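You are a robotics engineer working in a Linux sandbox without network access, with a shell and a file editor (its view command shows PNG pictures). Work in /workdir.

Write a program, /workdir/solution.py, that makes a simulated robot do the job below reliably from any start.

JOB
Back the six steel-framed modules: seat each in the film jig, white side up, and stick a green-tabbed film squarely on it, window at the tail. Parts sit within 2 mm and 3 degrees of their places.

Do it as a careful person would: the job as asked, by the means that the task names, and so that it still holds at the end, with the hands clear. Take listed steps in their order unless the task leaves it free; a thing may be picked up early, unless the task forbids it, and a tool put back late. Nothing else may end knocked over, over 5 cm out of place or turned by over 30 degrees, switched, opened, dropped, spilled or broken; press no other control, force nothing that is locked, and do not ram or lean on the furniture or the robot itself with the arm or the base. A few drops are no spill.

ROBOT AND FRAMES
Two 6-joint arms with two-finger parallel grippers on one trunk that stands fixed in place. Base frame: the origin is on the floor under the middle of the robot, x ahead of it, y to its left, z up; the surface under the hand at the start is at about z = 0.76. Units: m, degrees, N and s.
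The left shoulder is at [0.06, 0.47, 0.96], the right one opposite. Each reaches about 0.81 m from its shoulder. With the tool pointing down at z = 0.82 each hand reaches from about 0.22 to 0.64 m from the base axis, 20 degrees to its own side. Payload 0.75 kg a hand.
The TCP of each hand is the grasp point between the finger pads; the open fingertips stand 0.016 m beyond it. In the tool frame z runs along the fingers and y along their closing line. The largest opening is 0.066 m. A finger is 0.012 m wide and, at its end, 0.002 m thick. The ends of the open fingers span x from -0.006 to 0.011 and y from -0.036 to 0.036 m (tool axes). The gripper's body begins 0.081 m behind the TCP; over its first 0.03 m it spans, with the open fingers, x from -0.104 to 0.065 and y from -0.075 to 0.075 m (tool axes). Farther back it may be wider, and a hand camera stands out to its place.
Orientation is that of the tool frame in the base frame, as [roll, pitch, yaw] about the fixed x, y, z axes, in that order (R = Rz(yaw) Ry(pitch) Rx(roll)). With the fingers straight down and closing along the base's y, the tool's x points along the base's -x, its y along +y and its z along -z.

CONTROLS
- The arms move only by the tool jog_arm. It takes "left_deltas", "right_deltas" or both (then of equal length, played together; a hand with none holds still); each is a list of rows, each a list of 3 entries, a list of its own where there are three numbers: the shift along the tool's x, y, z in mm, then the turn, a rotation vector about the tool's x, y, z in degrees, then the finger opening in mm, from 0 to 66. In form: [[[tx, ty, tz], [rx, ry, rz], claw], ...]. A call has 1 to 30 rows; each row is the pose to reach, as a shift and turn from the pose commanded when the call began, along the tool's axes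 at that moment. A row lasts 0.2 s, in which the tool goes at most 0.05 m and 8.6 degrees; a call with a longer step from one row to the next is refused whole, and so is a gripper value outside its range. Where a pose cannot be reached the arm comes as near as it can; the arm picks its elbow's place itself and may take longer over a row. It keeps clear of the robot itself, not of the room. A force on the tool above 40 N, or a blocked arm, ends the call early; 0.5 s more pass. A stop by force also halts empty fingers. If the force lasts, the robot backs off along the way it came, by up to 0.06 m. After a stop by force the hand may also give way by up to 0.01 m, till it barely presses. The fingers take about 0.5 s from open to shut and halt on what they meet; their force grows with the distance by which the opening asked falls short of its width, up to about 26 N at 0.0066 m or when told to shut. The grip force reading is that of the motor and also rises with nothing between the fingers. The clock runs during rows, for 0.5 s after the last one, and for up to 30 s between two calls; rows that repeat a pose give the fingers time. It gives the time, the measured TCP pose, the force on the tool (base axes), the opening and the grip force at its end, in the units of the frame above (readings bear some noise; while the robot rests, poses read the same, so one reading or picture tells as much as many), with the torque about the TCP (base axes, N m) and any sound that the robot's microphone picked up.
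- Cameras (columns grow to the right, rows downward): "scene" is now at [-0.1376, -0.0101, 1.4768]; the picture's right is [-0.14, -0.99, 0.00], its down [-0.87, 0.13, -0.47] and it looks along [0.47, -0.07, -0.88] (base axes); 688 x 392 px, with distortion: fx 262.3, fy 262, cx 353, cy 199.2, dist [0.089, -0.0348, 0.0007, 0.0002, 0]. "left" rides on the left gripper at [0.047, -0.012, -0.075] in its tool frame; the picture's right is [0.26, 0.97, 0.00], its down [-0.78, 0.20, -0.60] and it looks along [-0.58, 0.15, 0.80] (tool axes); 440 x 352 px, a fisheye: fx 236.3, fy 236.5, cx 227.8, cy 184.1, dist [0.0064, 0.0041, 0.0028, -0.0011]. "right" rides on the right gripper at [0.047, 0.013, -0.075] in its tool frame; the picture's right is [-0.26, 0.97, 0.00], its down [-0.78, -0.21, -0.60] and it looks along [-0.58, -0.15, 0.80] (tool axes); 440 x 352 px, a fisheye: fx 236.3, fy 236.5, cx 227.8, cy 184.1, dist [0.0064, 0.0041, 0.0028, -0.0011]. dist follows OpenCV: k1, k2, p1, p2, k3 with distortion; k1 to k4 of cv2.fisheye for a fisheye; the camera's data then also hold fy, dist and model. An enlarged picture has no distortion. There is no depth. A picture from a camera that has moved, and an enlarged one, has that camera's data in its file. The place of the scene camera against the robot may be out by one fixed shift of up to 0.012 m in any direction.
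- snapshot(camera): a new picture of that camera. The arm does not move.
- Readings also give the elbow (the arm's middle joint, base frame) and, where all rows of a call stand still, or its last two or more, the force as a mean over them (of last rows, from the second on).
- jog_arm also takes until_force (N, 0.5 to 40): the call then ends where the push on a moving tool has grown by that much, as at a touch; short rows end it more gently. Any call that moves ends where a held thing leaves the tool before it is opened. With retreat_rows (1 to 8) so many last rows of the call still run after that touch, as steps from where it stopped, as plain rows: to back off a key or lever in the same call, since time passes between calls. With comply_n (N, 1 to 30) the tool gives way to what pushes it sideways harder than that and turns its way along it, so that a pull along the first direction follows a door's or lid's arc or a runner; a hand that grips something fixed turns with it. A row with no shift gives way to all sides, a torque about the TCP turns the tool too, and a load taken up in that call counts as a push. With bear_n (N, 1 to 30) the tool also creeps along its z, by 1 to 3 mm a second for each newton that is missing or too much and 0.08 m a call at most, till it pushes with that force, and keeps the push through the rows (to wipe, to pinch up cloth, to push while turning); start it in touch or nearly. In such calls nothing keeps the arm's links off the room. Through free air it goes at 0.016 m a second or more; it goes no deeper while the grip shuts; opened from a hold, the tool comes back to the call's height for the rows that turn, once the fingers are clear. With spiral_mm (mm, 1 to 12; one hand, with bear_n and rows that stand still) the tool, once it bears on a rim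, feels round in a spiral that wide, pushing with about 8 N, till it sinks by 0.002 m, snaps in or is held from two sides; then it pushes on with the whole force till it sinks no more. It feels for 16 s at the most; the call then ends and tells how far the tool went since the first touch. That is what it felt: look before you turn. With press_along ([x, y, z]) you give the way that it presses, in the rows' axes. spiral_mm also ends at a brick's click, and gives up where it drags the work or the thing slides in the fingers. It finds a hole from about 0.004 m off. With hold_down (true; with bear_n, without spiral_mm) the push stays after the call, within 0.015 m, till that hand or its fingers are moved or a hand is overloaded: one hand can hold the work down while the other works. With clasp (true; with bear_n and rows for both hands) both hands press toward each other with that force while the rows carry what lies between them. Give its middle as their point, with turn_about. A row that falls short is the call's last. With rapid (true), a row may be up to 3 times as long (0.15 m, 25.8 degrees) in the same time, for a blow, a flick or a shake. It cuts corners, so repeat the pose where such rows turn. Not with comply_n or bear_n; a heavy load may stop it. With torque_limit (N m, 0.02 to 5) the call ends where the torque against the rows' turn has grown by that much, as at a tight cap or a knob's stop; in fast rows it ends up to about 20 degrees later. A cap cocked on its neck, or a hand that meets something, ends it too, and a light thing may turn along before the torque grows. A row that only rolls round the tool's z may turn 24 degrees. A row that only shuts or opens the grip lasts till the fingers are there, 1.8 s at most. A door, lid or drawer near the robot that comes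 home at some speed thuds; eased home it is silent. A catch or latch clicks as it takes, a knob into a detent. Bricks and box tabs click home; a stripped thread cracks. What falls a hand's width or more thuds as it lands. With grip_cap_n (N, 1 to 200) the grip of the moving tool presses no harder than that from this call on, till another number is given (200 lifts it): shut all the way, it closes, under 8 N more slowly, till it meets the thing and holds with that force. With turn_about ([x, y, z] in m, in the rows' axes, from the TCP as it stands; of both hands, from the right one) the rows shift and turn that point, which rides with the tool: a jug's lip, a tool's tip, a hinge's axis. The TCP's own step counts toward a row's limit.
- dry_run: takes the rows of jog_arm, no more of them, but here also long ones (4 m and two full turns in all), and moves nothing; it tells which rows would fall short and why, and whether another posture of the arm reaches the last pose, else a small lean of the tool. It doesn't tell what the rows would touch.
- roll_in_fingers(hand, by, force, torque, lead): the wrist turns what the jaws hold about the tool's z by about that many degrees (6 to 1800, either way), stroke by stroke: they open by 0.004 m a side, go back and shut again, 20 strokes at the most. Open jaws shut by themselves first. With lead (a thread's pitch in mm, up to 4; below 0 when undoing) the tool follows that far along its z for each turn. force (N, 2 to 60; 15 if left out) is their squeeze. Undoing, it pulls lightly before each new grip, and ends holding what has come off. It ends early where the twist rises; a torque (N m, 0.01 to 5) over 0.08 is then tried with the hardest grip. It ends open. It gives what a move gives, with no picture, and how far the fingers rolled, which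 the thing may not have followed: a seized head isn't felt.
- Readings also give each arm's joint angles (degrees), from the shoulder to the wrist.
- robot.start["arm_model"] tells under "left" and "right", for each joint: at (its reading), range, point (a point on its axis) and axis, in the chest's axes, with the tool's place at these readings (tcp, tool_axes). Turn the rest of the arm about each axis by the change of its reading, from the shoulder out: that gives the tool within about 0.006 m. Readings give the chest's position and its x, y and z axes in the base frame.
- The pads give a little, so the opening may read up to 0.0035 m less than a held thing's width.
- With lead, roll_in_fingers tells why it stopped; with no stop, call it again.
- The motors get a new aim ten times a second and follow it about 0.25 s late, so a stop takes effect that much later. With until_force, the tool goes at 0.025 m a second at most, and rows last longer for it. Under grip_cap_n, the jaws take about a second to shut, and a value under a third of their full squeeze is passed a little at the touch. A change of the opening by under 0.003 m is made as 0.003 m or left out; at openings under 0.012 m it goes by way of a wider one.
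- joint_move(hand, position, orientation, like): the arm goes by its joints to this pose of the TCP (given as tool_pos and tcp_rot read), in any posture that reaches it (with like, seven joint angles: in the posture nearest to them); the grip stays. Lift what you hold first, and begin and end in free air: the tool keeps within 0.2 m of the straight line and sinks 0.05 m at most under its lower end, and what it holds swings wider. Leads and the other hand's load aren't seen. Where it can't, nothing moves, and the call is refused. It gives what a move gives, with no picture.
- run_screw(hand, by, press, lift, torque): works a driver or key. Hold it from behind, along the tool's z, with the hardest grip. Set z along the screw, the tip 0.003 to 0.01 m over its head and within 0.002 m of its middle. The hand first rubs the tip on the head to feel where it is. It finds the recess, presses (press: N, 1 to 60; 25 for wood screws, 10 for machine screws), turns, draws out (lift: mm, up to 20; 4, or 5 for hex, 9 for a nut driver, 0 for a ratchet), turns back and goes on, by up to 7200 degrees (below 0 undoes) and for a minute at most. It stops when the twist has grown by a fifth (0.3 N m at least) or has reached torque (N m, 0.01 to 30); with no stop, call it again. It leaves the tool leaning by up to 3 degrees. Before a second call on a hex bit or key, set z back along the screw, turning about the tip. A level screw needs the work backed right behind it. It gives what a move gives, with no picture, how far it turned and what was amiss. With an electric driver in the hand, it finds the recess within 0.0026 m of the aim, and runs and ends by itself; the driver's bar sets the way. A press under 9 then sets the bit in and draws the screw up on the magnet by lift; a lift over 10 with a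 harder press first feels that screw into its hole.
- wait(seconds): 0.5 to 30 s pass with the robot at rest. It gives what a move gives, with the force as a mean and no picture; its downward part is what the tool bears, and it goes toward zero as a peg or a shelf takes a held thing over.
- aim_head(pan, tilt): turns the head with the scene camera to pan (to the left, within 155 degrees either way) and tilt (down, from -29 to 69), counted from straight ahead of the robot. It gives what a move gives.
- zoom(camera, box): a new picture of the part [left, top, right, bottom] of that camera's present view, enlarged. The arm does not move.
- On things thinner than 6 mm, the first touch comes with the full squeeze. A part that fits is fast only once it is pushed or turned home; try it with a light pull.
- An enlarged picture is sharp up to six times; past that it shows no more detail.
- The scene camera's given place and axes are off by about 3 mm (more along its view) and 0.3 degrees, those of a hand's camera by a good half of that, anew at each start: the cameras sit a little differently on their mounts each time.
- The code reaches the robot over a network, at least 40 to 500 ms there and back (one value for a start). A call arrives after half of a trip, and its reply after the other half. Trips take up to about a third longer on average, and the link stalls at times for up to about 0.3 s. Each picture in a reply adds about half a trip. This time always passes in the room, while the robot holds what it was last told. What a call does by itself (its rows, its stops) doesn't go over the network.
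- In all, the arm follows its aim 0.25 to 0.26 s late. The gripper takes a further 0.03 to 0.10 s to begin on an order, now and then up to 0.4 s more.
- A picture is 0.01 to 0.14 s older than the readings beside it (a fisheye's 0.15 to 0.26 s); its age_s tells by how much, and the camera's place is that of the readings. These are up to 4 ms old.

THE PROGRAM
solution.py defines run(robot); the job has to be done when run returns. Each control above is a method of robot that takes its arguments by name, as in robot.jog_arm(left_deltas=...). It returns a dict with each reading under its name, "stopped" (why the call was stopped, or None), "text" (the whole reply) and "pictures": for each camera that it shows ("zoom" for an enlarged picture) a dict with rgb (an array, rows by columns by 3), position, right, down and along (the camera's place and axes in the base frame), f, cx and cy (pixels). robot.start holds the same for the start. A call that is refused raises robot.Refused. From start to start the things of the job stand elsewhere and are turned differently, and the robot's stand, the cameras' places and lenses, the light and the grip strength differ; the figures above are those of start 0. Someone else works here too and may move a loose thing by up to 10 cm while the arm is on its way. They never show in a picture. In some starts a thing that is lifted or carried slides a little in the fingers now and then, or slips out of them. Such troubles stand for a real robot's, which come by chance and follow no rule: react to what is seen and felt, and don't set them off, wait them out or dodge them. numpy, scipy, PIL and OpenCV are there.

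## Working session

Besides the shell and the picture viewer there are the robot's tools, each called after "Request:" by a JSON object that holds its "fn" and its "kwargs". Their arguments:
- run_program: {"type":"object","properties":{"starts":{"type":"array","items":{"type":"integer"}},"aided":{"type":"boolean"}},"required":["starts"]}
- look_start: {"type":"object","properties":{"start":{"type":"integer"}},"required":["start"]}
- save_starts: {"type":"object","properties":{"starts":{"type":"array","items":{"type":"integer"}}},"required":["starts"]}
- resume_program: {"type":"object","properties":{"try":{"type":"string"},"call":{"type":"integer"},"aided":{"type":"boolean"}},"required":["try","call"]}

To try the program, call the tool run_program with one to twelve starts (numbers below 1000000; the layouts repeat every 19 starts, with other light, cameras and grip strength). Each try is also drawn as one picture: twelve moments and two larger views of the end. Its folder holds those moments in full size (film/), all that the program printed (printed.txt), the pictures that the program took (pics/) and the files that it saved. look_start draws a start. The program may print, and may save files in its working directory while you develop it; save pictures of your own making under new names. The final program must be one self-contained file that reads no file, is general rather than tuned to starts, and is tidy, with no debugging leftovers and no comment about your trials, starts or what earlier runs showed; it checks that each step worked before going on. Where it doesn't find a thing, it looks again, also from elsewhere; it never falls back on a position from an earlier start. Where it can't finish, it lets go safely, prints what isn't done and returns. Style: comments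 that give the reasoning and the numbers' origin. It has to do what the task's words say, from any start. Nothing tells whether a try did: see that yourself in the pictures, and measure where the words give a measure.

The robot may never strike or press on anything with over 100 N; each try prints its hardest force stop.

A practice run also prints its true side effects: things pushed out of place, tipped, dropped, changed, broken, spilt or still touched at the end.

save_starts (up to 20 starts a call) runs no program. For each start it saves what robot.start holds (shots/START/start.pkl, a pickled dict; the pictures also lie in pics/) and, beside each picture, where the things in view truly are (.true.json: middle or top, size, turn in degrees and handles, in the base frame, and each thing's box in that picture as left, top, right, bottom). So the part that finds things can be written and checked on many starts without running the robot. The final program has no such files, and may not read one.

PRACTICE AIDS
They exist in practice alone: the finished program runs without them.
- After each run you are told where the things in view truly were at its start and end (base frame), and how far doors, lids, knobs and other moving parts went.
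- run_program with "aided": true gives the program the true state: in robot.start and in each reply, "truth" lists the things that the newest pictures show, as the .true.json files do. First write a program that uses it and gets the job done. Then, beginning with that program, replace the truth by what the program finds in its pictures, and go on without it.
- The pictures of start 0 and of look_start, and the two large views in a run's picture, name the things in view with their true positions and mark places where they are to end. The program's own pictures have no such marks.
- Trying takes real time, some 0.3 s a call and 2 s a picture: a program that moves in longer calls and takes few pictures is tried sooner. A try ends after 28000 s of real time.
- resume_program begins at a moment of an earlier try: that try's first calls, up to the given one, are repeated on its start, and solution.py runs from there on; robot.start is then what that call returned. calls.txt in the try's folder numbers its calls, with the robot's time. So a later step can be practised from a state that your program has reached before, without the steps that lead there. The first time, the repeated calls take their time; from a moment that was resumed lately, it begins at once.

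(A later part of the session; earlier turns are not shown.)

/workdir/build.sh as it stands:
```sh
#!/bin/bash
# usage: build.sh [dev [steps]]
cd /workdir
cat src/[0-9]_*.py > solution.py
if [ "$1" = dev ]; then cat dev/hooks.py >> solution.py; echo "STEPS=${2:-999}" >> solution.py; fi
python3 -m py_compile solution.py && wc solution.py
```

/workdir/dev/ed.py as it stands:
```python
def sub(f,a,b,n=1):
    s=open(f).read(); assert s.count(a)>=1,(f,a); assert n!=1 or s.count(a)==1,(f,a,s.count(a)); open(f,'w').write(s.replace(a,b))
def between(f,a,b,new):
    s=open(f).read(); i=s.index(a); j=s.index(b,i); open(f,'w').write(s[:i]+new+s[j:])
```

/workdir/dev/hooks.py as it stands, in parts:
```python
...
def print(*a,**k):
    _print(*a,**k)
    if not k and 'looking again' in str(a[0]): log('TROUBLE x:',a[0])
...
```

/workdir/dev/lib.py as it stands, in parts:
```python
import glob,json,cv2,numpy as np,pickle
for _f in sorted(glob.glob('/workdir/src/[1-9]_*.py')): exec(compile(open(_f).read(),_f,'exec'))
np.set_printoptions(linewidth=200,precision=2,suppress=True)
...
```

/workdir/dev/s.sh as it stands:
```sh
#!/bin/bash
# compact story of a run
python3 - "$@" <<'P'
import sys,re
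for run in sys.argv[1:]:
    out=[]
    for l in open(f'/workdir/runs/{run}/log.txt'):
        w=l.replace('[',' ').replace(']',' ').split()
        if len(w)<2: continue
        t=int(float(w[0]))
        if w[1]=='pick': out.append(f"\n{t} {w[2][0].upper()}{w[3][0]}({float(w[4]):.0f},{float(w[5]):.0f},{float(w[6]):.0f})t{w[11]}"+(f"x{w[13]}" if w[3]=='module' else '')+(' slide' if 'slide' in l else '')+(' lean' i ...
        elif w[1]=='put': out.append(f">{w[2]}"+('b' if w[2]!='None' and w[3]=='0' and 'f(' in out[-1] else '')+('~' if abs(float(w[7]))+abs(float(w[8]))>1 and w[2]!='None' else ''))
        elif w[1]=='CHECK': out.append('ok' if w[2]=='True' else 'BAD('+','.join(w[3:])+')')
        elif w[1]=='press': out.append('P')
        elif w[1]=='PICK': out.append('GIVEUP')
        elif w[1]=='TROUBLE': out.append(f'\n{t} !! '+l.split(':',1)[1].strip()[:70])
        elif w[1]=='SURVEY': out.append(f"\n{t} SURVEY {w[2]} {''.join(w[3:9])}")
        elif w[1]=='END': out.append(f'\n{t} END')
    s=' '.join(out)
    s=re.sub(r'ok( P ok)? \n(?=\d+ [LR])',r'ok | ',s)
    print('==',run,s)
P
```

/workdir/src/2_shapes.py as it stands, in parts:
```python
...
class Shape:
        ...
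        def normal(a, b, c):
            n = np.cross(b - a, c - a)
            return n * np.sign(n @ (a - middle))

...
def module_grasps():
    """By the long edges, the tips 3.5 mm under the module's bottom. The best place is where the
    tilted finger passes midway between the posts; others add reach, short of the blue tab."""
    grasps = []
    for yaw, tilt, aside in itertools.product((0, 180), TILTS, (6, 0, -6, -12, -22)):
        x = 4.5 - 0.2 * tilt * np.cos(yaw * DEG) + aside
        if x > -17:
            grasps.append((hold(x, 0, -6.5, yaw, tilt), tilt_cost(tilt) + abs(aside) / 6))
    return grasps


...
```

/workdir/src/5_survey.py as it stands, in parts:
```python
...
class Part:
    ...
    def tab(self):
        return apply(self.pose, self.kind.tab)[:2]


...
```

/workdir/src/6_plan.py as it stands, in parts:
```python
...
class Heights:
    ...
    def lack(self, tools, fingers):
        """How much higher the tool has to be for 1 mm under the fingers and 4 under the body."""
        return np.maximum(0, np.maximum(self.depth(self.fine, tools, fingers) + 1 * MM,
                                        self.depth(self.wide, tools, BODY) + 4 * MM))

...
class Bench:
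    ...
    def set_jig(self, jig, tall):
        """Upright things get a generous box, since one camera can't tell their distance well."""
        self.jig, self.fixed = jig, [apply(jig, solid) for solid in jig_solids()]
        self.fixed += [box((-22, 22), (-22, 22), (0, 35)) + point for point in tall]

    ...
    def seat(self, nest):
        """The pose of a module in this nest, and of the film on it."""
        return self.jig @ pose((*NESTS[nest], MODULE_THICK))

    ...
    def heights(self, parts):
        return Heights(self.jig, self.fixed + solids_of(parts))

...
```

```bash
cd /workdir && cp old/solution_final1.py solution.py; for s in 116 88 107; do grep -B12 "not closed" runs/045_start$s/log.txt | grep "pick\|grip\|line T" | cut -c1-150; echo; done; for s in 102 121; do grep -B11 -A6 "STOP.*force" runs/045_start$s/log.txt | cut -c1-190; echo; done; dev/s.sh 045_start102 045_start121
```

```text
 379.7  pick right module [507.1  41.8 785.4   0.1  -0.2   0. ] tilt 45 x 14  
 399.4       line T [-0.1 -1.5 -3.8] turn 0.4 F [ -8.5 -15.1   4. ]
 406.3       grip 45 57.8 32.5 F [-7.2 -9.3  5.7]
 408.6       grip 66.0 66.0 0.1 F [-3.8 -5.4  3.7]
 411.0       line T [-0.2 -0.7 -0.7] turn 0.5 F [ 5.6 10.5 -6.1]

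 306.4  pick right module [505.1  -1.5 785.3  -0.1  -0.3   0.4] tilt 40 x 12  
 326.6       line T [-0.7 -0.8 -1.6] turn 0.4 F [ -6.6 -11.8   3.3]
 333.4       grip 45 58.8 32.8 F [-12.5 -15.6   6.9]
 335.5       grip 66.0 65.9 0.0 F [1.1 2.9 1.3]
 337.7       line T [-1.  -0.  -1.2] turn 0.6 F [ 6.9  9.3 -5.2]

 936.5  pick right module [512.3  10.6 784.1  -4.5  -0.7  -0.2] tilt 40 x 12  
 945.7       line T [-0.2  0.7 -1.1] turn 0.6 F [2.4 3.4 2.5]
 952.5       grip 45 57.7 33.1 F [-1.6 -0.2  3.7]
 954.7       grip 66.0 66.1 0.0 F [ -6.7 -11.2   1.3]
 957.1       line T [-0.8  0.5  0.4] turn 0.3 F [ 7.8 11.1 -6.5]

 766.0     sight film 0.94 850 m0.68 off [-0.3 -0.1 -0.5  0.2  0.3  0.1] now [457.5  23.1 785.3   0.2   0.5   0.7] tip moved [0. 0. 0.] o101
 766.0   CHECK True [-0.8  0.3  0.3  0.2  0.5  0.3]
 776.7       travel left [ 300.4  464.6 1031.4  175.8    0.2  177.9] [ 1.2 -0.4  2.2] q [ -4.9 100.9 106.3   0.   84.2  -5.3]
 777.7  pick right film [617.2 -42.  787.8   0.4 -17.1  48.1] tilt 10 x -35 slide [-70.2 -71.3] lean
 787.2       travel right [ 579.8  -69.6  845.4 -162.6   -9.2  -44.7] [ 0.6  1.1 -1.2] q [ 38.6  20.6  27.   -5.8  64.8 -89.5]
 787.2     sight film 0.67 768 m0.75 off [ 0.4 -3.9 -2.3  0.1 -0.3 -0.3] now [620.1 -42.  775.1   0.5   0.5  48.1] tip moved [-1.1  0.9  0.8] o102
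 789.9       line   [-1.9  0.8 -4.5] turn 0.4 F [5.2 5.1 0.3]
 791.5       line   [-0.5 -0.6 -1.6] turn 0.7 F [19.8 14.9 -3.5]
 791.5     sight film 0.62 660 m0.62 off [-0.2  0.3 -0.3  0.   0.1  0. ] now [619.8 -42.  774.8   0.6   0.6  48.1] tip moved [0. 0. 0.] o103
 794.7       line T [-0.8 -0.6 -1.2] turn 0.6 F [-9.8 -7.4  2.8]
 797.1       grip 0 1.6 32.7 F [-8.3 -7.1  3. ]
 799.0    STOP stopped in row 5 (right hand): the force on the tool passed its limit at 40 N (the readings are from after the stop); the commanded pose is now the measured one DRY every row 
 801.3       grip 16 16.0 0.0 F [-10.5  -8.3   0.8]
 803.5       line T [3.  1.6 8.6] turn 0.9 F [ 3.5  3.2 -6.1]
 805.8       line   [ 3.8  2.4 12.9] turn 1.8 F [ 8.4  7.4 -4.2]
 805.8 TROUBLE x: stopped in row 5 (right hand): the force on the tool passed its limit at 40 N (the readings are from after the stop); the commanded pose is now the measured one; looking ag
 808.0       line   [1.7 2.  8.7] turn 0.5 F [-3.7 -2.2 -4.6]
 817.3       travel right [ 305.2 -444.4 1030.5 -178.1   -0.5 -173.8] [-1.1  3.5  5. ] q [  4.6 102.2 106.8   1.1  83.9   4.6]

 673.6     jig True 0.85 916 tip moved [ 0.2  0.1 -0.1] [-0.1  0.  -0. ] o087
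 673.6     sight film 0.95 905 m0.69 off [-0.1 -0.1 -0.   0.2  0.5 -0.2] now [454.4  10.8 785.6  -0.    0.1  -0.5] tip moved [0. 0. 0.] o088
 673.6   CHECK True [ 0.1 -0.5  0.6 -0.   0.1 -0.1]
 684.1       travel left [ 301.8  454.9 1031.4  175.9    0.3  177. ] [-0.5  0.2  1.4] q [ -4.7 101.3 106.8  -0.1  84.   -5. ]
 685.0  pick right film [612.6 -55.8 787.8   0.2 -17.1  47.4] tilt 10 x -35 slide [-71.2 -70.2] lean
 694.5       travel right [ 574.8  -82.9  845.4 -162.6   -9.3  -45.5] [-0.1 -0.7 -1.2] q [ 38.5  21.4  28.4  -5.9  64.4 -89.5]
 694.5     sight film 0.68 746 m0.72 off [ 1.2 -3.3 -2.6  0.4  0.  -0.2] now [615.7 -55.3 774.9   0.7   0.8  47.4] tip moved [-1.1  0.6  1. ] o089
 697.2       line   [-0.8 -0.7 -0.8] turn 0.4 F [-14.3 -11.3   2. ]
 697.2     sight film 0.65 721 m0.61 off [ 0.4  0.   0.2 -0.   0.   0. ] now [615.9 -55.  775.    0.6   0.9  47.4] tip moved [0. 0. 0.] o090
 700.3       line T [-1.3 -1.1 -3.1] turn 1.0 F [-14.4 -11.3   1.9]
 702.5       grip 0 1.8 25.9 F [-13.8 -10.7   1.7]
 704.7    STOP stopped in row 6 (right hand): the force on the tool passed its limit at 40 N (the readings are from after the stop); the commanded pose is now the measured one DRY every row 
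 706.9       grip 16 16.3 0.1 F [-14.3 -10.4   1.4]
 709.3       line T [ 5.7  3.7 14.6] turn 1.8 F [13.8 10.8 -4.2]
 711.6       line   [ 3.1  2.3 12.8] turn 2.0 F [ 6.5  4.6 -4.2]
 711.6 TROUBLE x: stopped in row 6 (right hand): the force on the tool passed its limit at 40 N (the readings are from after the stop); the commanded pose is now the measured one; looking ag
 713.8       line   [ 3.7  0.9 12.4] turn 1.4 F [-6.5 -5.7 -3.6]
 723.1       travel right [ 296.3 -453.6 1028.5 -178.2   -0.7 -174.5] [-2.6  2.6  2.7] q [  4.3 102.6 107.5   1.3  83.5   4.6]

== 045_start102 
3 SURVEY 12 (0,0,0,0,0,0) 
3 SURVEY 12 (0,0,0,0,0,0) 
66 Lm(430,311,782)t10x2 >2 ok | 102 Lm(558,309,779)t-0x5 >1 
129 !! stopped in row 13 (left hand): the held thing left the tool; the comma 
143 SURVEY 12 (0,0,1,0,0,0) 
143 Lm(478,137,791)t20x3 >4 ok | 195 Lm(560,393,779)t10x7 >5 ok | 246 Lf(431,-41,775)t20 slide 
284 !! stopped in row 4 (left hand): the held thing left the tool; the comman 
297 SURVEY 12 (0,0,1,0,1,1) 
297 Lm(435,397,779)t-0x5 >1 ok | 360 Lf(420,-37,778)t27 slide >5 ok | 427 Lm(566,479,776)t10x7 >0 ok | 494 Rf(476,-161,774)t10 >None 
543 Lf(477,-102,775)t45 >4 ok | 609 Rf(564,-160,774)t34 >1 ok | 698 Rf(564,-224,774)t20 >0 ok | 777 Rf(617,-42,788)t10 slide lean 
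805 !! stopped in row 5 (right hand): the force on the tool passed its limit  
818 SURVEY 12 (2,2,1,0,2,2) 
818 Rf(611,-45,785)t-20 slide lean GIVEUP 
846 Lm(438,482,777)t-0x5 >None 
889 Lm(431,310,779)t40x12 >3 ok | 966 Rf(471,-253,775)t40 >3 ok | 1058 Rf(612,-46,787)t-0 slide lean >None 
1118 Lf(475,-103,775)t40 >2 ok P ok 
1190 SURVEY 12 (2,2,2,2,2,2) 
1190 END
== 045_start121 
4 SURVEY 12 (0,0,0,0,0,0) 
4 SURVEY 12 (0,0,0,0,0,0) 
65 Lm(429,300,783)t10x2 >2 ok | 102 Lm(562,381,778)t10x7 >5 ok | 147 Lm(559,296,779)t-0x5 >1 ok | 198 Lm(566,465,778)t20x8 >4 ok | 253 Lf(427,-52,775)t20 slide >2 ok | 338 Rf(470,-173,774)t10 >None 
382 Lf(470,-115,774)t40 >4 ok | 448 Rf(558,-174,774)t34 >1 ok | 517 Lm(433,384,782)t-10x7 >0 ok | 599 Rf(557,-237,774)t20 >0 ok | 685 Rf(613,-56,788)t10 slide lean 
711 !! stopped in row 6 (right hand): the force on the tool passed its limit  
724 SURVEY 12 (2,2,2,0,2,1) 
724 Lm(441,471,777)t-0x5 >None 
772 Lm(430,299,779)t40x12 >3 ok | 842 Rf(464,-265,774)t34 >3 ok | 933 Rf(606,-62,782)t-20 slide lean >None 
1001 Lf(470,-114,774)t40 >5 ok P ok 
1067 SURVEY 12 (2,2,2,2,2,2) 
1067 END
```

```bash
cd /workdir && cp -r src old/src_final2 && python3 - <<'E'
import sys; sys.path.insert(0,'dev')
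from ed import sub
sub('src/2_shapes.py','''    """By the long edges, the tips 3.5 mm under the module's bottom. The best place is where the
    tilted finger passes midway between the posts; others add reach, short of the blue tab."""
''','''    """By the long edges, the tips 3.5 mm under the module's bottom. The best place is where the
    tilted finger passes midway between the posts, whose narrower gap is from -13 to 22 mm;
    others add reach, short of the blue tab."""
''')
sub('src/2_shapes.py','x = 4.5 - 0.2 * tilt','x = 4.5 - 0.25 * tilt')
E
./build.sh dev && python3 - <<'E'
import importlib.util,numpy as np,os
os.chdir('/tmp')
src=''.join(open(f'/workdir/src/{f}').read() for f in sorted(os.listdir('/workdir/src')) if f[0].isdigit())
for slope in ('0.2','0.25'):
    g={}; exec(src.replace('4.5 - 0.25 * tilt',f'4.5 - {slope} * tilt'),g)
    MM=.001; rng=np.random.default_rng(1); print('slope',slope)
    res={}
    for k in range(12):
        jig=g['level']((0.5+rng.uniform(0,.002),rng.uniform(0,.002),g['JIG_Z']),rng.normal()*0.004)
        b=g['Bench'](); b.set_jig(jig,[]); h=b.heights([])
        for t in (27,34,40,45,50):
            x=4.5+float(slope)*t
            T=b.seat(1)@g['level']((rng.normal()*.0004,0,0),0)@g['hold'](x,0,-6.5,180,t)
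            res.setdefault(t,[]).append(round(float(h.lack(T,g['MODULE'].fingers))/MM,1))
    for t,v in res.items(): print(t,v)
E
```

```text
  2171  13418 109526 solution.py
slope 0.2
27 [0.0, 0.0, 0.0, 0.0, 0.0, 0.0, 0.0, 0.0, 0.0, 0.0, 0.0, 0.0]
34 [0.0, 0.0, 0.0, 0.0, 0.0, 0.0, 0.0, 0.0, 0.0, 0.0, 0.0, 0.0]
40 [0.0, 0.0, 0.0, 0.0, 0.0, 0.0, 0.0, 0.0, 0.0, 0.0, 0.0, 0.0]
45 [0.6, 0.6, 0.6, 0.6, 0.6, 0.6, 0.6, 0.6, 0.6, 0.6, 0.6, 0.6]
50 [7.0, 7.0, 7.0, 7.0, 7.0, 7.0, 7.0, 7.0, 7.0, 7.0, 7.0, 7.0]
slope 0.25
27 [0.0, 0.0, 0.0, 0.0, 0.0, 0.0, 0.0, 0.0, 0.0, 0.0, 0.0, 0.0]
34 [0.0, 0.0, 0.0, 0.0, 0.0, 0.0, 0.0, 0.0, 0.0, 0.0, 0.0, 0.0]
40 [0.0, 0.0, 0.0, 0.0, 0.0, 0.0, 0.0, 0.0, 0.0, 0.0, 0.0, 0.0]
45 [0.6, 0.6, 4.7, 4.7, 0.0, 0.6, 4.7, 0.6, 4.7, 0.6, 0.6, 4.7]
50 [7.0, 7.0, 7.0, 7.0, 7.0, 7.0, 7.0, 7.0, 7.0, 7.0, 7.0, 7.0]
```

```bash
cd /tmp && python3 - <<'E'
import numpy as np,os
src=''.join(open(f'/workdir/src/{f}').read() for f in sorted(os.listdir('/workdir/src')) if f[0].isdigit())
g={}; exec(src,g); MM=.001
for t,xs in ((40,(12.5,13.5,14,14.5,15)),(45,(13.5,14.5,15,15.3,15.75))):
    for x in xs:
        rng=np.random.default_rng(1); v=[]
        for k in range(30):
            jig=g['level']((0.5+rng.uniform(0,.002),rng.uniform(0,.002),g['JIG_Z']),rng.normal()*0.004)
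            b=g['Bench'](); b.set_jig(jig,[]); h=b.heights([])
            T=b.seat(1)@g['level']((rng.normal()*.0003,0,0),0)@g['hold'](x,0,-6.5,180,t)
            v.append(round(float(h.lack(T,g['MODULE'].fingers))/MM,1))
        print(t,x,dict(zip(*[a.tolist() for a in np.unique(v,return_counts=True)])))
E
```

```text
40 12.5 {0.0: 30}
40 13.5 {0.0: 30}
40 14 {0.0: 30}
40 14.5 {0.0: 30}
40 15 {0.0: 30}
45 13.5 {0.6: 30}
45 14.5 {0.6: 30}
45 15 {0.6: 30}
45 15.3 {0.0: 1, 0.6: 29}
45 15.75 {0.0: 3, 0.6: 20, 4.7: 7}
```

```bash
cd /workdir && sed -i 's/x = 4.5 - 0.25 \* tilt/x = 4.5 - 0.24 * tilt/' src/2_shapes.py && ./build.sh dev
```

```text
  2171  13418 109526 solution.py
```

Request:
{"fn": "run_program", "kwargs": {"starts": [135,154,126,145], "aided": false}}

```text
start 135: the program ran to its end; ended at 1168 s after 1070 calls; force stops 0; side effects: none; picture: runs/046_start135/film.png
truly, at the start (base frame, m): steel-framed module middle [0.513, 0.331, 0.779], turned -5.0 degrees; green-tabbed film middle [0.524, -0.259, 0.784], turned 0.0 degrees; steel-framed module middle [0.51, 0.247, 0.779], turned -4.0 degrees; green-tabbed film middle [0.524, -0.322, 0.784], turned 0.0 degrees; steel-framed module middle [0.509, 0.164, 0.779], turned 1.0 degrees; green-tabbed film middle [0.509, -0.47, 0.769], turned -46.0 degrees; steel-framed module middle [0.619, 0.34, 0.779], turned 179.0 degrees; green-tabbed film middle [0.612, -0.259, 0.784], turned 0.0 degrees; steel-framed module middle [0.617, 0.257, 0.779], turned 175.0 degrees; green-tabbed film middle [0.612, -0.322, 0.784], turned 0.0 degrees; steel-framed module middle [0.615, 0.173, 0.779], turned 178.0 degrees; green-tabbed film middle [0.611, -0.44, 0.779], turned -91.0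 degrees; module holder middle [0.564, 0.252, 0.768], turned -92.0 degrees; gel pick-up stick middle [0.732, 0.105, 0.822], turned 90.0 degrees; fresh backing film middle [0.711, 0.185, 0.761], turned 88.0 degrees; fresh backing film middle [0.714, 0.257, 0.761], turned 88.0 degrees
truly, at the end (base frame, m): steel-framed module middle [0.624, -0.056, 0.784], turned 0.0 degrees; green-tabbed film middle [0.613, 0.037, 0.795], turned 0.0 degrees; steel-framed module middle [0.518, -0.144, 0.784], turned 0.0 degrees; green-tabbed film middle [0.509, 0.039, 0.795], turned 0.0 degrees; steel-framed module middle [0.624, 0.032, 0.784], turned 0.0 degrees; green-tabbed film middle [0.508, -0.05, 0.795], turned 1.0 degrees; steel-framed module middle [0.624, -0.144, 0.784], turned 0.0 degrees; green-tabbed film middle [0.613, -0.051, 0.795], turned 0.0 degrees; steel-framed module middle [0.519, -0.056, 0.784], turned 1.0 degrees; green-tabbed film middle [0.615, -0.138, 0.795], turned 0.0 degrees; steel-framed module middle [0.518, 0.032, 0.784], turned 0.0 degrees; green-tabbed film middle [0.508, -0.138, 0.795], turned 0.0 degrees; spent liner middle [0.6, 0.541, 0.761], its own corners [[0.676, 0.424, 0.762], [0.692, 0.645, 0.763], [0.524, 0.657, 0.76], [0.508, 0.436, 0.765]], 100% lying open; spent liner middle [0.609, 0.529, 0.761], its own corners [[0.608, 0.389, 0.763], [0.744, 0.565, 0.762], [0.611, 0.667, 0.77], [0.475, 0.492, 0.76]], 100% lying open; module holder middle [0.564, 0.252, 0.768], turned -92.0 degrees; spent liner middle [0.625, 0.515, 0.76], its own corners [[0.664, 0.381, 0.76], [0.743, 0.588, 0.761], [0.586, 0.649, 0.761], [0.507, 0.441, 0.76]], 100% lying open
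truly, parts that move: tweezer leaf turns from 5 (shut) to 0 (open) degrees: 5 at the start, 5 to 5 on the way, 5 at the end
the fingers have not closed on the module alone; looking again
the fingers have not closed on the module alone; looking again
stopped in row 23 (left hand): the held thing left the tool; the commanded pose is now the measured one; looking again
All six modules are seated and backed.

start 154: the program ran to its end; ended at 1357 s after 876 calls; force stops 0; side effects: none; picture: runs/046_start154/film.png
truly, at the start (base frame, m): steel-framed module middle [0.513, 0.331, 0.779], turned -5.0 degrees; green-tabbed film middle [0.524, -0.259, 0.784], turned 0.0 degrees; steel-framed module middle [0.51, 0.247, 0.779], turned -4.0 degrees; green-tabbed film middle [0.524, -0.322, 0.784], turned 0.0 degrees; steel-framed module middle [0.509, 0.164, 0.779], turned 1.0 degrees; green-tabbed film middle [0.509, -0.47, 0.769], turned -46.0 degrees; steel-framed module middle [0.619, 0.34, 0.779], turned 179.0 degrees; green-tabbed film middle [0.612, -0.259, 0.784], turned 0.0 degrees; steel-framed module middle [0.617, 0.257, 0.779], turned 175.0 degrees; green-tabbed film middle [0.612, -0.322, 0.784], turned 0.0 degrees; steel-framed module middle [0.615, 0.173, 0.779], turned 178.0 degrees; green-tabbed film middle [0.611, -0.44, 0.779], turned -91.0 degrees; module holder middle [0.564, 0.252, 0.768], turned -92.0 degrees
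truly, at the end (base frame, m): steel-framed module middle [0.625, -0.144, 0.784], turned 1.0 degrees; green-tabbed film middle [0.615, 0.038, 0.795], turned 0.0 degrees; steel-framed module middle [0.518, -0.144, 0.784], turned 0.0 degrees; green-tabbed film middle [0.508, 0.038, 0.795], turned 0.0 degrees; steel-framed module middle [0.624, 0.032, 0.784], turned 0.0 degrees; green-tabbed film middle [0.508, -0.051, 0.795], turned 0.0 degrees; steel-framed module middle [0.518, -0.056, 0.784], turned 0.0 degrees; green-tabbed film middle [0.614, -0.05, 0.795], turned 0.0 degrees; steel-framed module middle [0.518, 0.032, 0.784], turned 0.0 degrees; green-tabbed film middle [0.614, -0.138, 0.795], turned 0.0 degrees; steel-framed module middle [0.624, -0.056, 0.784], turned 0.0 degrees; green-tabbed film middle [0.509, -0.138, 0.795], turned 0.0 degrees; spent liner middle [0.6, 0.541, 0.761], its own corners [[0.676, 0.424, 0.762], [0.692, 0.645, 0.763], [0.524, 0.657, 0.76], [0.508, 0.436, 0.765]], 100% lying open; spent liner middle [0.609, 0.529, 0.761], its own corners [[0.608, 0.389, 0.763], [0.744, 0.565, 0.762], [0.611, 0.667, 0.77], [0.475, 0.492, 0.76]], 100% lying open; module holder middle [0.564, 0.252, 0.768], turned -92.0 degrees; spent liner middle [0.625, 0.515, 0.76], its own corners [[0.664, 0.381, 0.76], [0.743, 0.588, 0.761], [0.586, 0.649, 0.761], [0.507, 0.441, 0.76]], 100% lying open
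truly, parts that move: tweezer leaf turns from 5 (shut) to 0 (open) degrees: 5 at the start, 5 to 5 on the way, 5 at the end
All six modules are seated and backed.

start 126: the program ran to its end; ended at 1154 s after 950 calls; force stops 0; side effects: none; picture: runs/046_start126/film.png
truly, at the start (base frame, m): steel-framed module middle [0.49, 0.387, 0.779], turned -4.0 degrees; green-tabbed film middle [0.481, -0.174, 0.783], turned 116.0 degrees; steel-framed module middle [0.49, 0.303, 0.779], turned -3.0 degrees; green-tabbed film middle [0.524, -0.272, 0.784], turned 0.0 degrees; steel-framed module middle [0.489, 0.22, 0.779], turned 2.0 degrees; green-tabbed film middle [0.476, -0.368, 0.784], turned 103.0 degrees; steel-framed module middle [0.597, 0.398, 0.779], turned -180.0 degrees; green-tabbed film middle [0.612, -0.209, 0.784], turned 0.0 degrees; steel-framed module middle [0.596, 0.315, 0.779], turned 176.0 degrees; green-tabbed film middle [0.612, -0.272, 0.784], turned 0.0 degrees; steel-framed module middle [0.595, 0.231, 0.779], turned 179.0 degrees; green-tabbed film middle [0.604, -0.404, 0.777], turned 165.0 degrees; module holder middle [0.543, 0.309, 0.768], turned -90.0 degrees; gel pick-up stick middle [0.732, 0.155, 0.822], turned 90.0 degrees; fresh backing film middle [0.711, 0.235, 0.761], turned 88.0 degrees; fresh backing film middle [0.714, 0.307, 0.761], turned 88.0 degrees
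truly, at the end (base frame, m): steel-framed module middle [0.518, 0.082, 0.784], turned 0.0 degrees; green-tabbed film middle [0.613, 0.088, 0.795], turned 0.0 degrees; steel-framed module middle [0.624, -0.006, 0.784], turned 0.0 degrees; green-tabbed film middle [0.507, 0.088, 0.795], turned 0.0 degrees; steel-framed module middle [0.624, 0.082, 0.784], turned 0.0 degrees; green-tabbed film middle [0.509, 0.0, 0.795], turned 0.0 degrees; steel-framed module middle [0.624, -0.094, 0.784], turned 0.0 degrees; green-tabbed film middle [0.614, -0.087, 0.795], turned 0.0 degrees; steel-framed module middle [0.519, -0.006, 0.784], turned 1.0 degrees; green-tabbed film middle [0.613, 0.0, 0.795], turned 0.0 degrees; steel-framed module middle [0.518, -0.094, 0.784], turned 0.0 degrees; green-tabbed film middle [0.507, -0.088, 0.795], turned 0.0 degrees; module holder middle [0.543, 0.309, 0.768], turned -90.0 degrees; spent liner middle [0.6, 0.591, 0.761], its own corners [[0.676, 0.474, 0.762], [0.692, 0.695, 0.763], [0.524, 0.707, 0.76], [0.508, 0.486, 0.765]], 100% lying open; spent liner middle [0.609, 0.579, 0.761], its own corners [[0.608, 0.439, 0.763], [0.744, 0.615, 0.762], [0.611, 0.717, 0.77], [0.475, 0.542, 0.76]], 100% lying open; spent liner middle [0.625, 0.565, 0.76], its own corners [[0.664, 0.431, 0.76], [0.743, 0.638, 0.761], [0.586, 0.699, 0.761], [0.507, 0.491, 0.76]], 100% lying open
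truly, parts that move: tweezer leaf turns from 5 (shut) to 0 (open) degrees: 5 at the start, 5 to 5 on the way, 5 at the end
the module in nest 4 does not seem to be seated; looking again
All six modules are seated and backed.

start 145: the program ran to its end; ended at 1367 s after 995 calls; force stops 0; side effects: none; picture: runs/046_start145/film.png
truly, at the start (base frame, m): steel-framed module middle [0.49, 0.387, 0.779], turned -4.0 degrees; green-tabbed film middle [0.481, -0.174, 0.783], turned 116.0 degrees; steel-framed module middle [0.49, 0.303, 0.779], turned -3.0 degrees; green-tabbed film middle [0.524, -0.272, 0.784], turned 0.0 degrees; steel-framed module middle [0.489, 0.22, 0.779], turned 2.0 degrees; green-tabbed film middle [0.476, -0.368, 0.784], turned 103.0 degrees; steel-framed module middle [0.597, 0.398, 0.779], turned -180.0 degrees; green-tabbed film middle [0.612, -0.209, 0.784], turned 0.0 degrees; steel-framed module middle [0.596, 0.315, 0.779], turned 176.0 degrees; green-tabbed film middle [0.612, -0.272, 0.784], turned 0.0 degrees; steel-framed module middle [0.595, 0.231, 0.779], turned 179.0 degrees; green-tabbed film middle [0.604, -0.404, 0.777], turned 165.0 degrees; module holder middle [0.543, 0.309, 0.768], turned -90.0 degrees; gel pick-up stick middle [0.732, 0.155, 0.822], turned 90.0 degrees; fresh backing film middle [0.711, 0.235, 0.761], turned 88.0 degrees; fresh backing film middle [0.714, 0.307, 0.761], turned 88.0 degrees
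truly, at the end (base frame, m): steel-framed module middle [0.518, 0.082, 0.784], turned 0.0 degrees; green-tabbed film middle [0.614, 0.088, 0.795], turned 0.0 degrees; steel-framed module middle [0.624, -0.006, 0.784], turned 0.0 degrees; green-tabbed film middle [0.508, 0.088, 0.795], turned 0.0 degrees; steel-framed module middle [0.624, 0.082, 0.784], turned 0.0 degrees; green-tabbed film middle [0.508, 0.0, 0.795], turned -1.0 degrees; steel-framed module middle [0.624, -0.094, 0.784], turned 0.0 degrees; green-tabbed film middle [0.614, -0.088, 0.795], turned 0.0 degrees; steel-framed module middle [0.518, -0.006, 0.784], turned 0.0 degrees; green-tabbed film middle [0.614, 0.0, 0.795], turned 0.0 degrees; steel-framed module middle [0.518, -0.094, 0.784], turned 0.0 degrees; green-tabbed film middle [0.508, -0.088, 0.795], turned 0.0 degrees; module holder middle [0.543, 0.309, 0.768], turned -90.0 degrees; spent liner middle [0.6, 0.591, 0.761], its own corners [[0.676, 0.474, 0.762], [0.692, 0.695, 0.763], [0.524, 0.707, 0.76], [0.508, 0.486, 0.765]], 100% lying open; spent liner middle [0.609, 0.579, 0.761], its own corners [[0.608, 0.439, 0.763], [0.744, 0.615, 0.762], [0.611, 0.717, 0.77], [0.475, 0.542, 0.76]], 100% lying open; spent liner middle [0.625, 0.565, 0.76], its own corners [[0.664, 0.431, 0.76], [0.743, 0.638, 0.761], [0.586, 0.699, 0.761], [0.507, 0.491, 0.76]], 100% lying open
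truly, parts that move: tweezer leaf turns from 5 (shut) to 0 (open) degrees: 5 at the start, 5 to 5 on the way, 5 at the end
the module in nest 5 does not seem to be seated; looking again
the module in nest 2 does not seem to be seated; looking again
the module in nest 4 does not seem to be seated; looking again
the film in nest 3 does not seem to be seated; looking again
a film is not where it was seen; looking again
All six modules are seated and backed.
```

```bash
cd /workdir && ./build.sh; grep -B14 "not closed" runs/046_start135/log.txt | grep "pick\|grip 45\|line T" | cut -c1-130 | head -12; echo; grep -h "pick .* module.*tilt 4" -A9 runs/046_*/log.txt | grep "pick .* module.*tilt 4\|grip 45" | awk '/pick/{s=$3" "$5$6" "$7" t"$(NF-2)" x"$NF; next} {print s, $4}' | grep right; echo; grep -B8 -A3 "TROUBLE.*\(film\)" runs/046_start145/log.txt | grep -v "travel\|lies" | cut -c1-200; dev/s.sh 046_start145 | tail -14
```

```text
  2030  12975 102094 solution.py
 263.1  pick right module [504.4  31.5 785.2  -0.1  -0.3   0.1] tilt 40 x 8  
 282.8       line T [-0.9 -1.3 -1.6] turn 0.7 F [-3.7 -5.8  3.4]
 289.2       grip 45 58.8 32.8 F [ -7.4 -10.6   6.2]
 293.2       line T [ 0.2 -0.   0.9] turn 0.5 F [11.  20.6 -6.7]
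 445.4  pick right module [504.7  31.8 785.    0.    0.   -0.1] tilt 40 x 8  
 459.1       line T [-1.  -0.1 -0.8] turn 0.9 F [-3.2 -4.3  1.5]
 465.6       grip 45 58.8 33.0 F [-13.  -20.1   6.2]
 469.5       line T [ 0.3 -0.8 -1. ] turn 0.6 F [12.2 21.3 -6.3]

right [511.41.6 785.4 t40 x14 54.0
right [504.731.6 785.4 t45 x15 53.8
right [504.431.5 785.2 t40 x8 58.8
right [504.731.8 785. t40 x8 58.8
right [504.731.8 785. t45 x15 53.8
right [512.14.2 785. t40 x14 54.0
right [502.937.4 785.2 t45 x15 53.6
right [503.637. 785.2 t45 x15 53.6
right [502.937.2 785.2 t45 x15 53.6

 730.5     jig True 0.80 937 tip moved [ 0.3 -0.1 -0.2] [ 0. -0.  0.] o090
 730.5    ALIGN True [ 0.1 -0.3  2.2 -0.8  0.4  0.1] h 10.7
 733.5       grip 16 16.0 0.2 F [ 8.2  7.9 -2. ]
 736.0       line T [-0.3 -1.4 -4.1] turn 0.5 F [ 2.2  3.1 -7. ]
 738.4       line   [ 0.  -0.4  0.1] turn 0.4 F [11.9 11.6 -5.3]
 738.4     jig True 0.91 963 tip moved [ 0.2 -0.2 -0. ] [-0.  -0.   0.1] o091
 738.4     sight film 0.83 454 m0.43 off [ 0.4  0.2 -1.3  1.7 -2.  -0.1] now [512.7  92.4 783.7   1.7  -2.   -0.3] tip moved [0. 0. 0.] o092
 738.4   CHECK False [ 0.4  0.2 -1.3  1.7 -2.  -0.1]
 738.4 TROUBLE x: the film in nest 3 does not seem to be seated; looking again
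 741.5       line   [ 0.  -1.5  1. ] turn 0.8 F [12.4 12.5 -3.8]
--
1173.2       line   [ 0.1 -1.4  2.4] turn 0.7 F [ 11.3 -16.5  -4. ]
1173.2     jig True 0.86 1663 tip moved [-0.1 -0.4  0.4] [ 0.  -0.1 -0. ] o140
1173.2     sight module 0.77 1111 m0.80 off [ 0.1 -0.3 -0.   1.  -0.   0. ] now [512.2   4.  785.    1.   -0.   -0.1] tip moved [0. 0. 0.] o141
1173.2   CHECK True [ 0.1 -0.3 -0.   1.  -0.   0. ]
1186.1  pick right film [ 605.7 -396.8  769.8  -12.    -3.4  164.8] tilt -0 x -35  
1193.1     sight film 0.02 21 m-0.34 off [ 0.  -2.4 -0.5 -0.1 -2.   5.8] now [ 606.3 -394.5  769.7  -12.5   -4.1  170.9] tip moved [0. 0. 0.] o142
1193.1 TROUBLE x: a film is not where it was seen; looking again
1196.1       line   [-0.3 -0.6 -1.6] turn 1.0 F [17.   0.4 -1.9]
378 Rm(512,4,785)t40x14 >3 BAD(-0.3,0.6,-1.5,-2.1,-2.7,-1.) 
444 !! the module in nest 4 does not seem to be seated; looking again 
460 SURVEY 12 (0,0,1,1,1,1) 
460 Lm(611,229,779)t20x-0 >None 
513 Lm(486,229,781)t-30x6 >1 ok | 583 Rf(616,-205,774)t34 >3 ok | 664 Rf(527,-268,775)t45 >2 BAD(0.4,0.2,-1.3,1.7,-2.,-0.1) 
738 !! the film in nest 3 does not seem to be seated; looking again 
753 SURVEY 12 (0,1,2,2,1,1) P ok | 789 Rf(616,-268,774)t45 >4~ ok | 852 Rf(484,-169,775)t-0 slide >0b 
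924 Lf(511,-84,782)t40 >5 ok | 1005 Rm(512,4,785)t-30x12 >0 ok | 1074 Lm(614,314,777)t-0x5 >None 
1115 Lm(487,229,779)t-30x6 >1 ok | 1186 Rf(606,-397,770)t-0 
1193 !! a film is not where it was seen; looking again 
1204 SURVEY 12 (1,1,2,2,2,2) 
1204 Rf(560,-471,768)t10 >0 ok | 1287 Rf(478,-363,777)t20 slide >1 ok P ok 
1365 SURVEY 12 (2,2,2,2,2,2) 
1365 END
```

```bash
cd /workdir && ./build.sh && grep -c "DEV\|pickle\|open(" solution.py; awk 'length>100' solution.py | wc -l; md5sum solution.py; cp solution.py old/solution_final3.py; cp -r src old/src_final3
```

```text
  2030  12975 102094 solution.py
0
0
63aeb3131acde168c6eed3f1807feee9  solution.py
```

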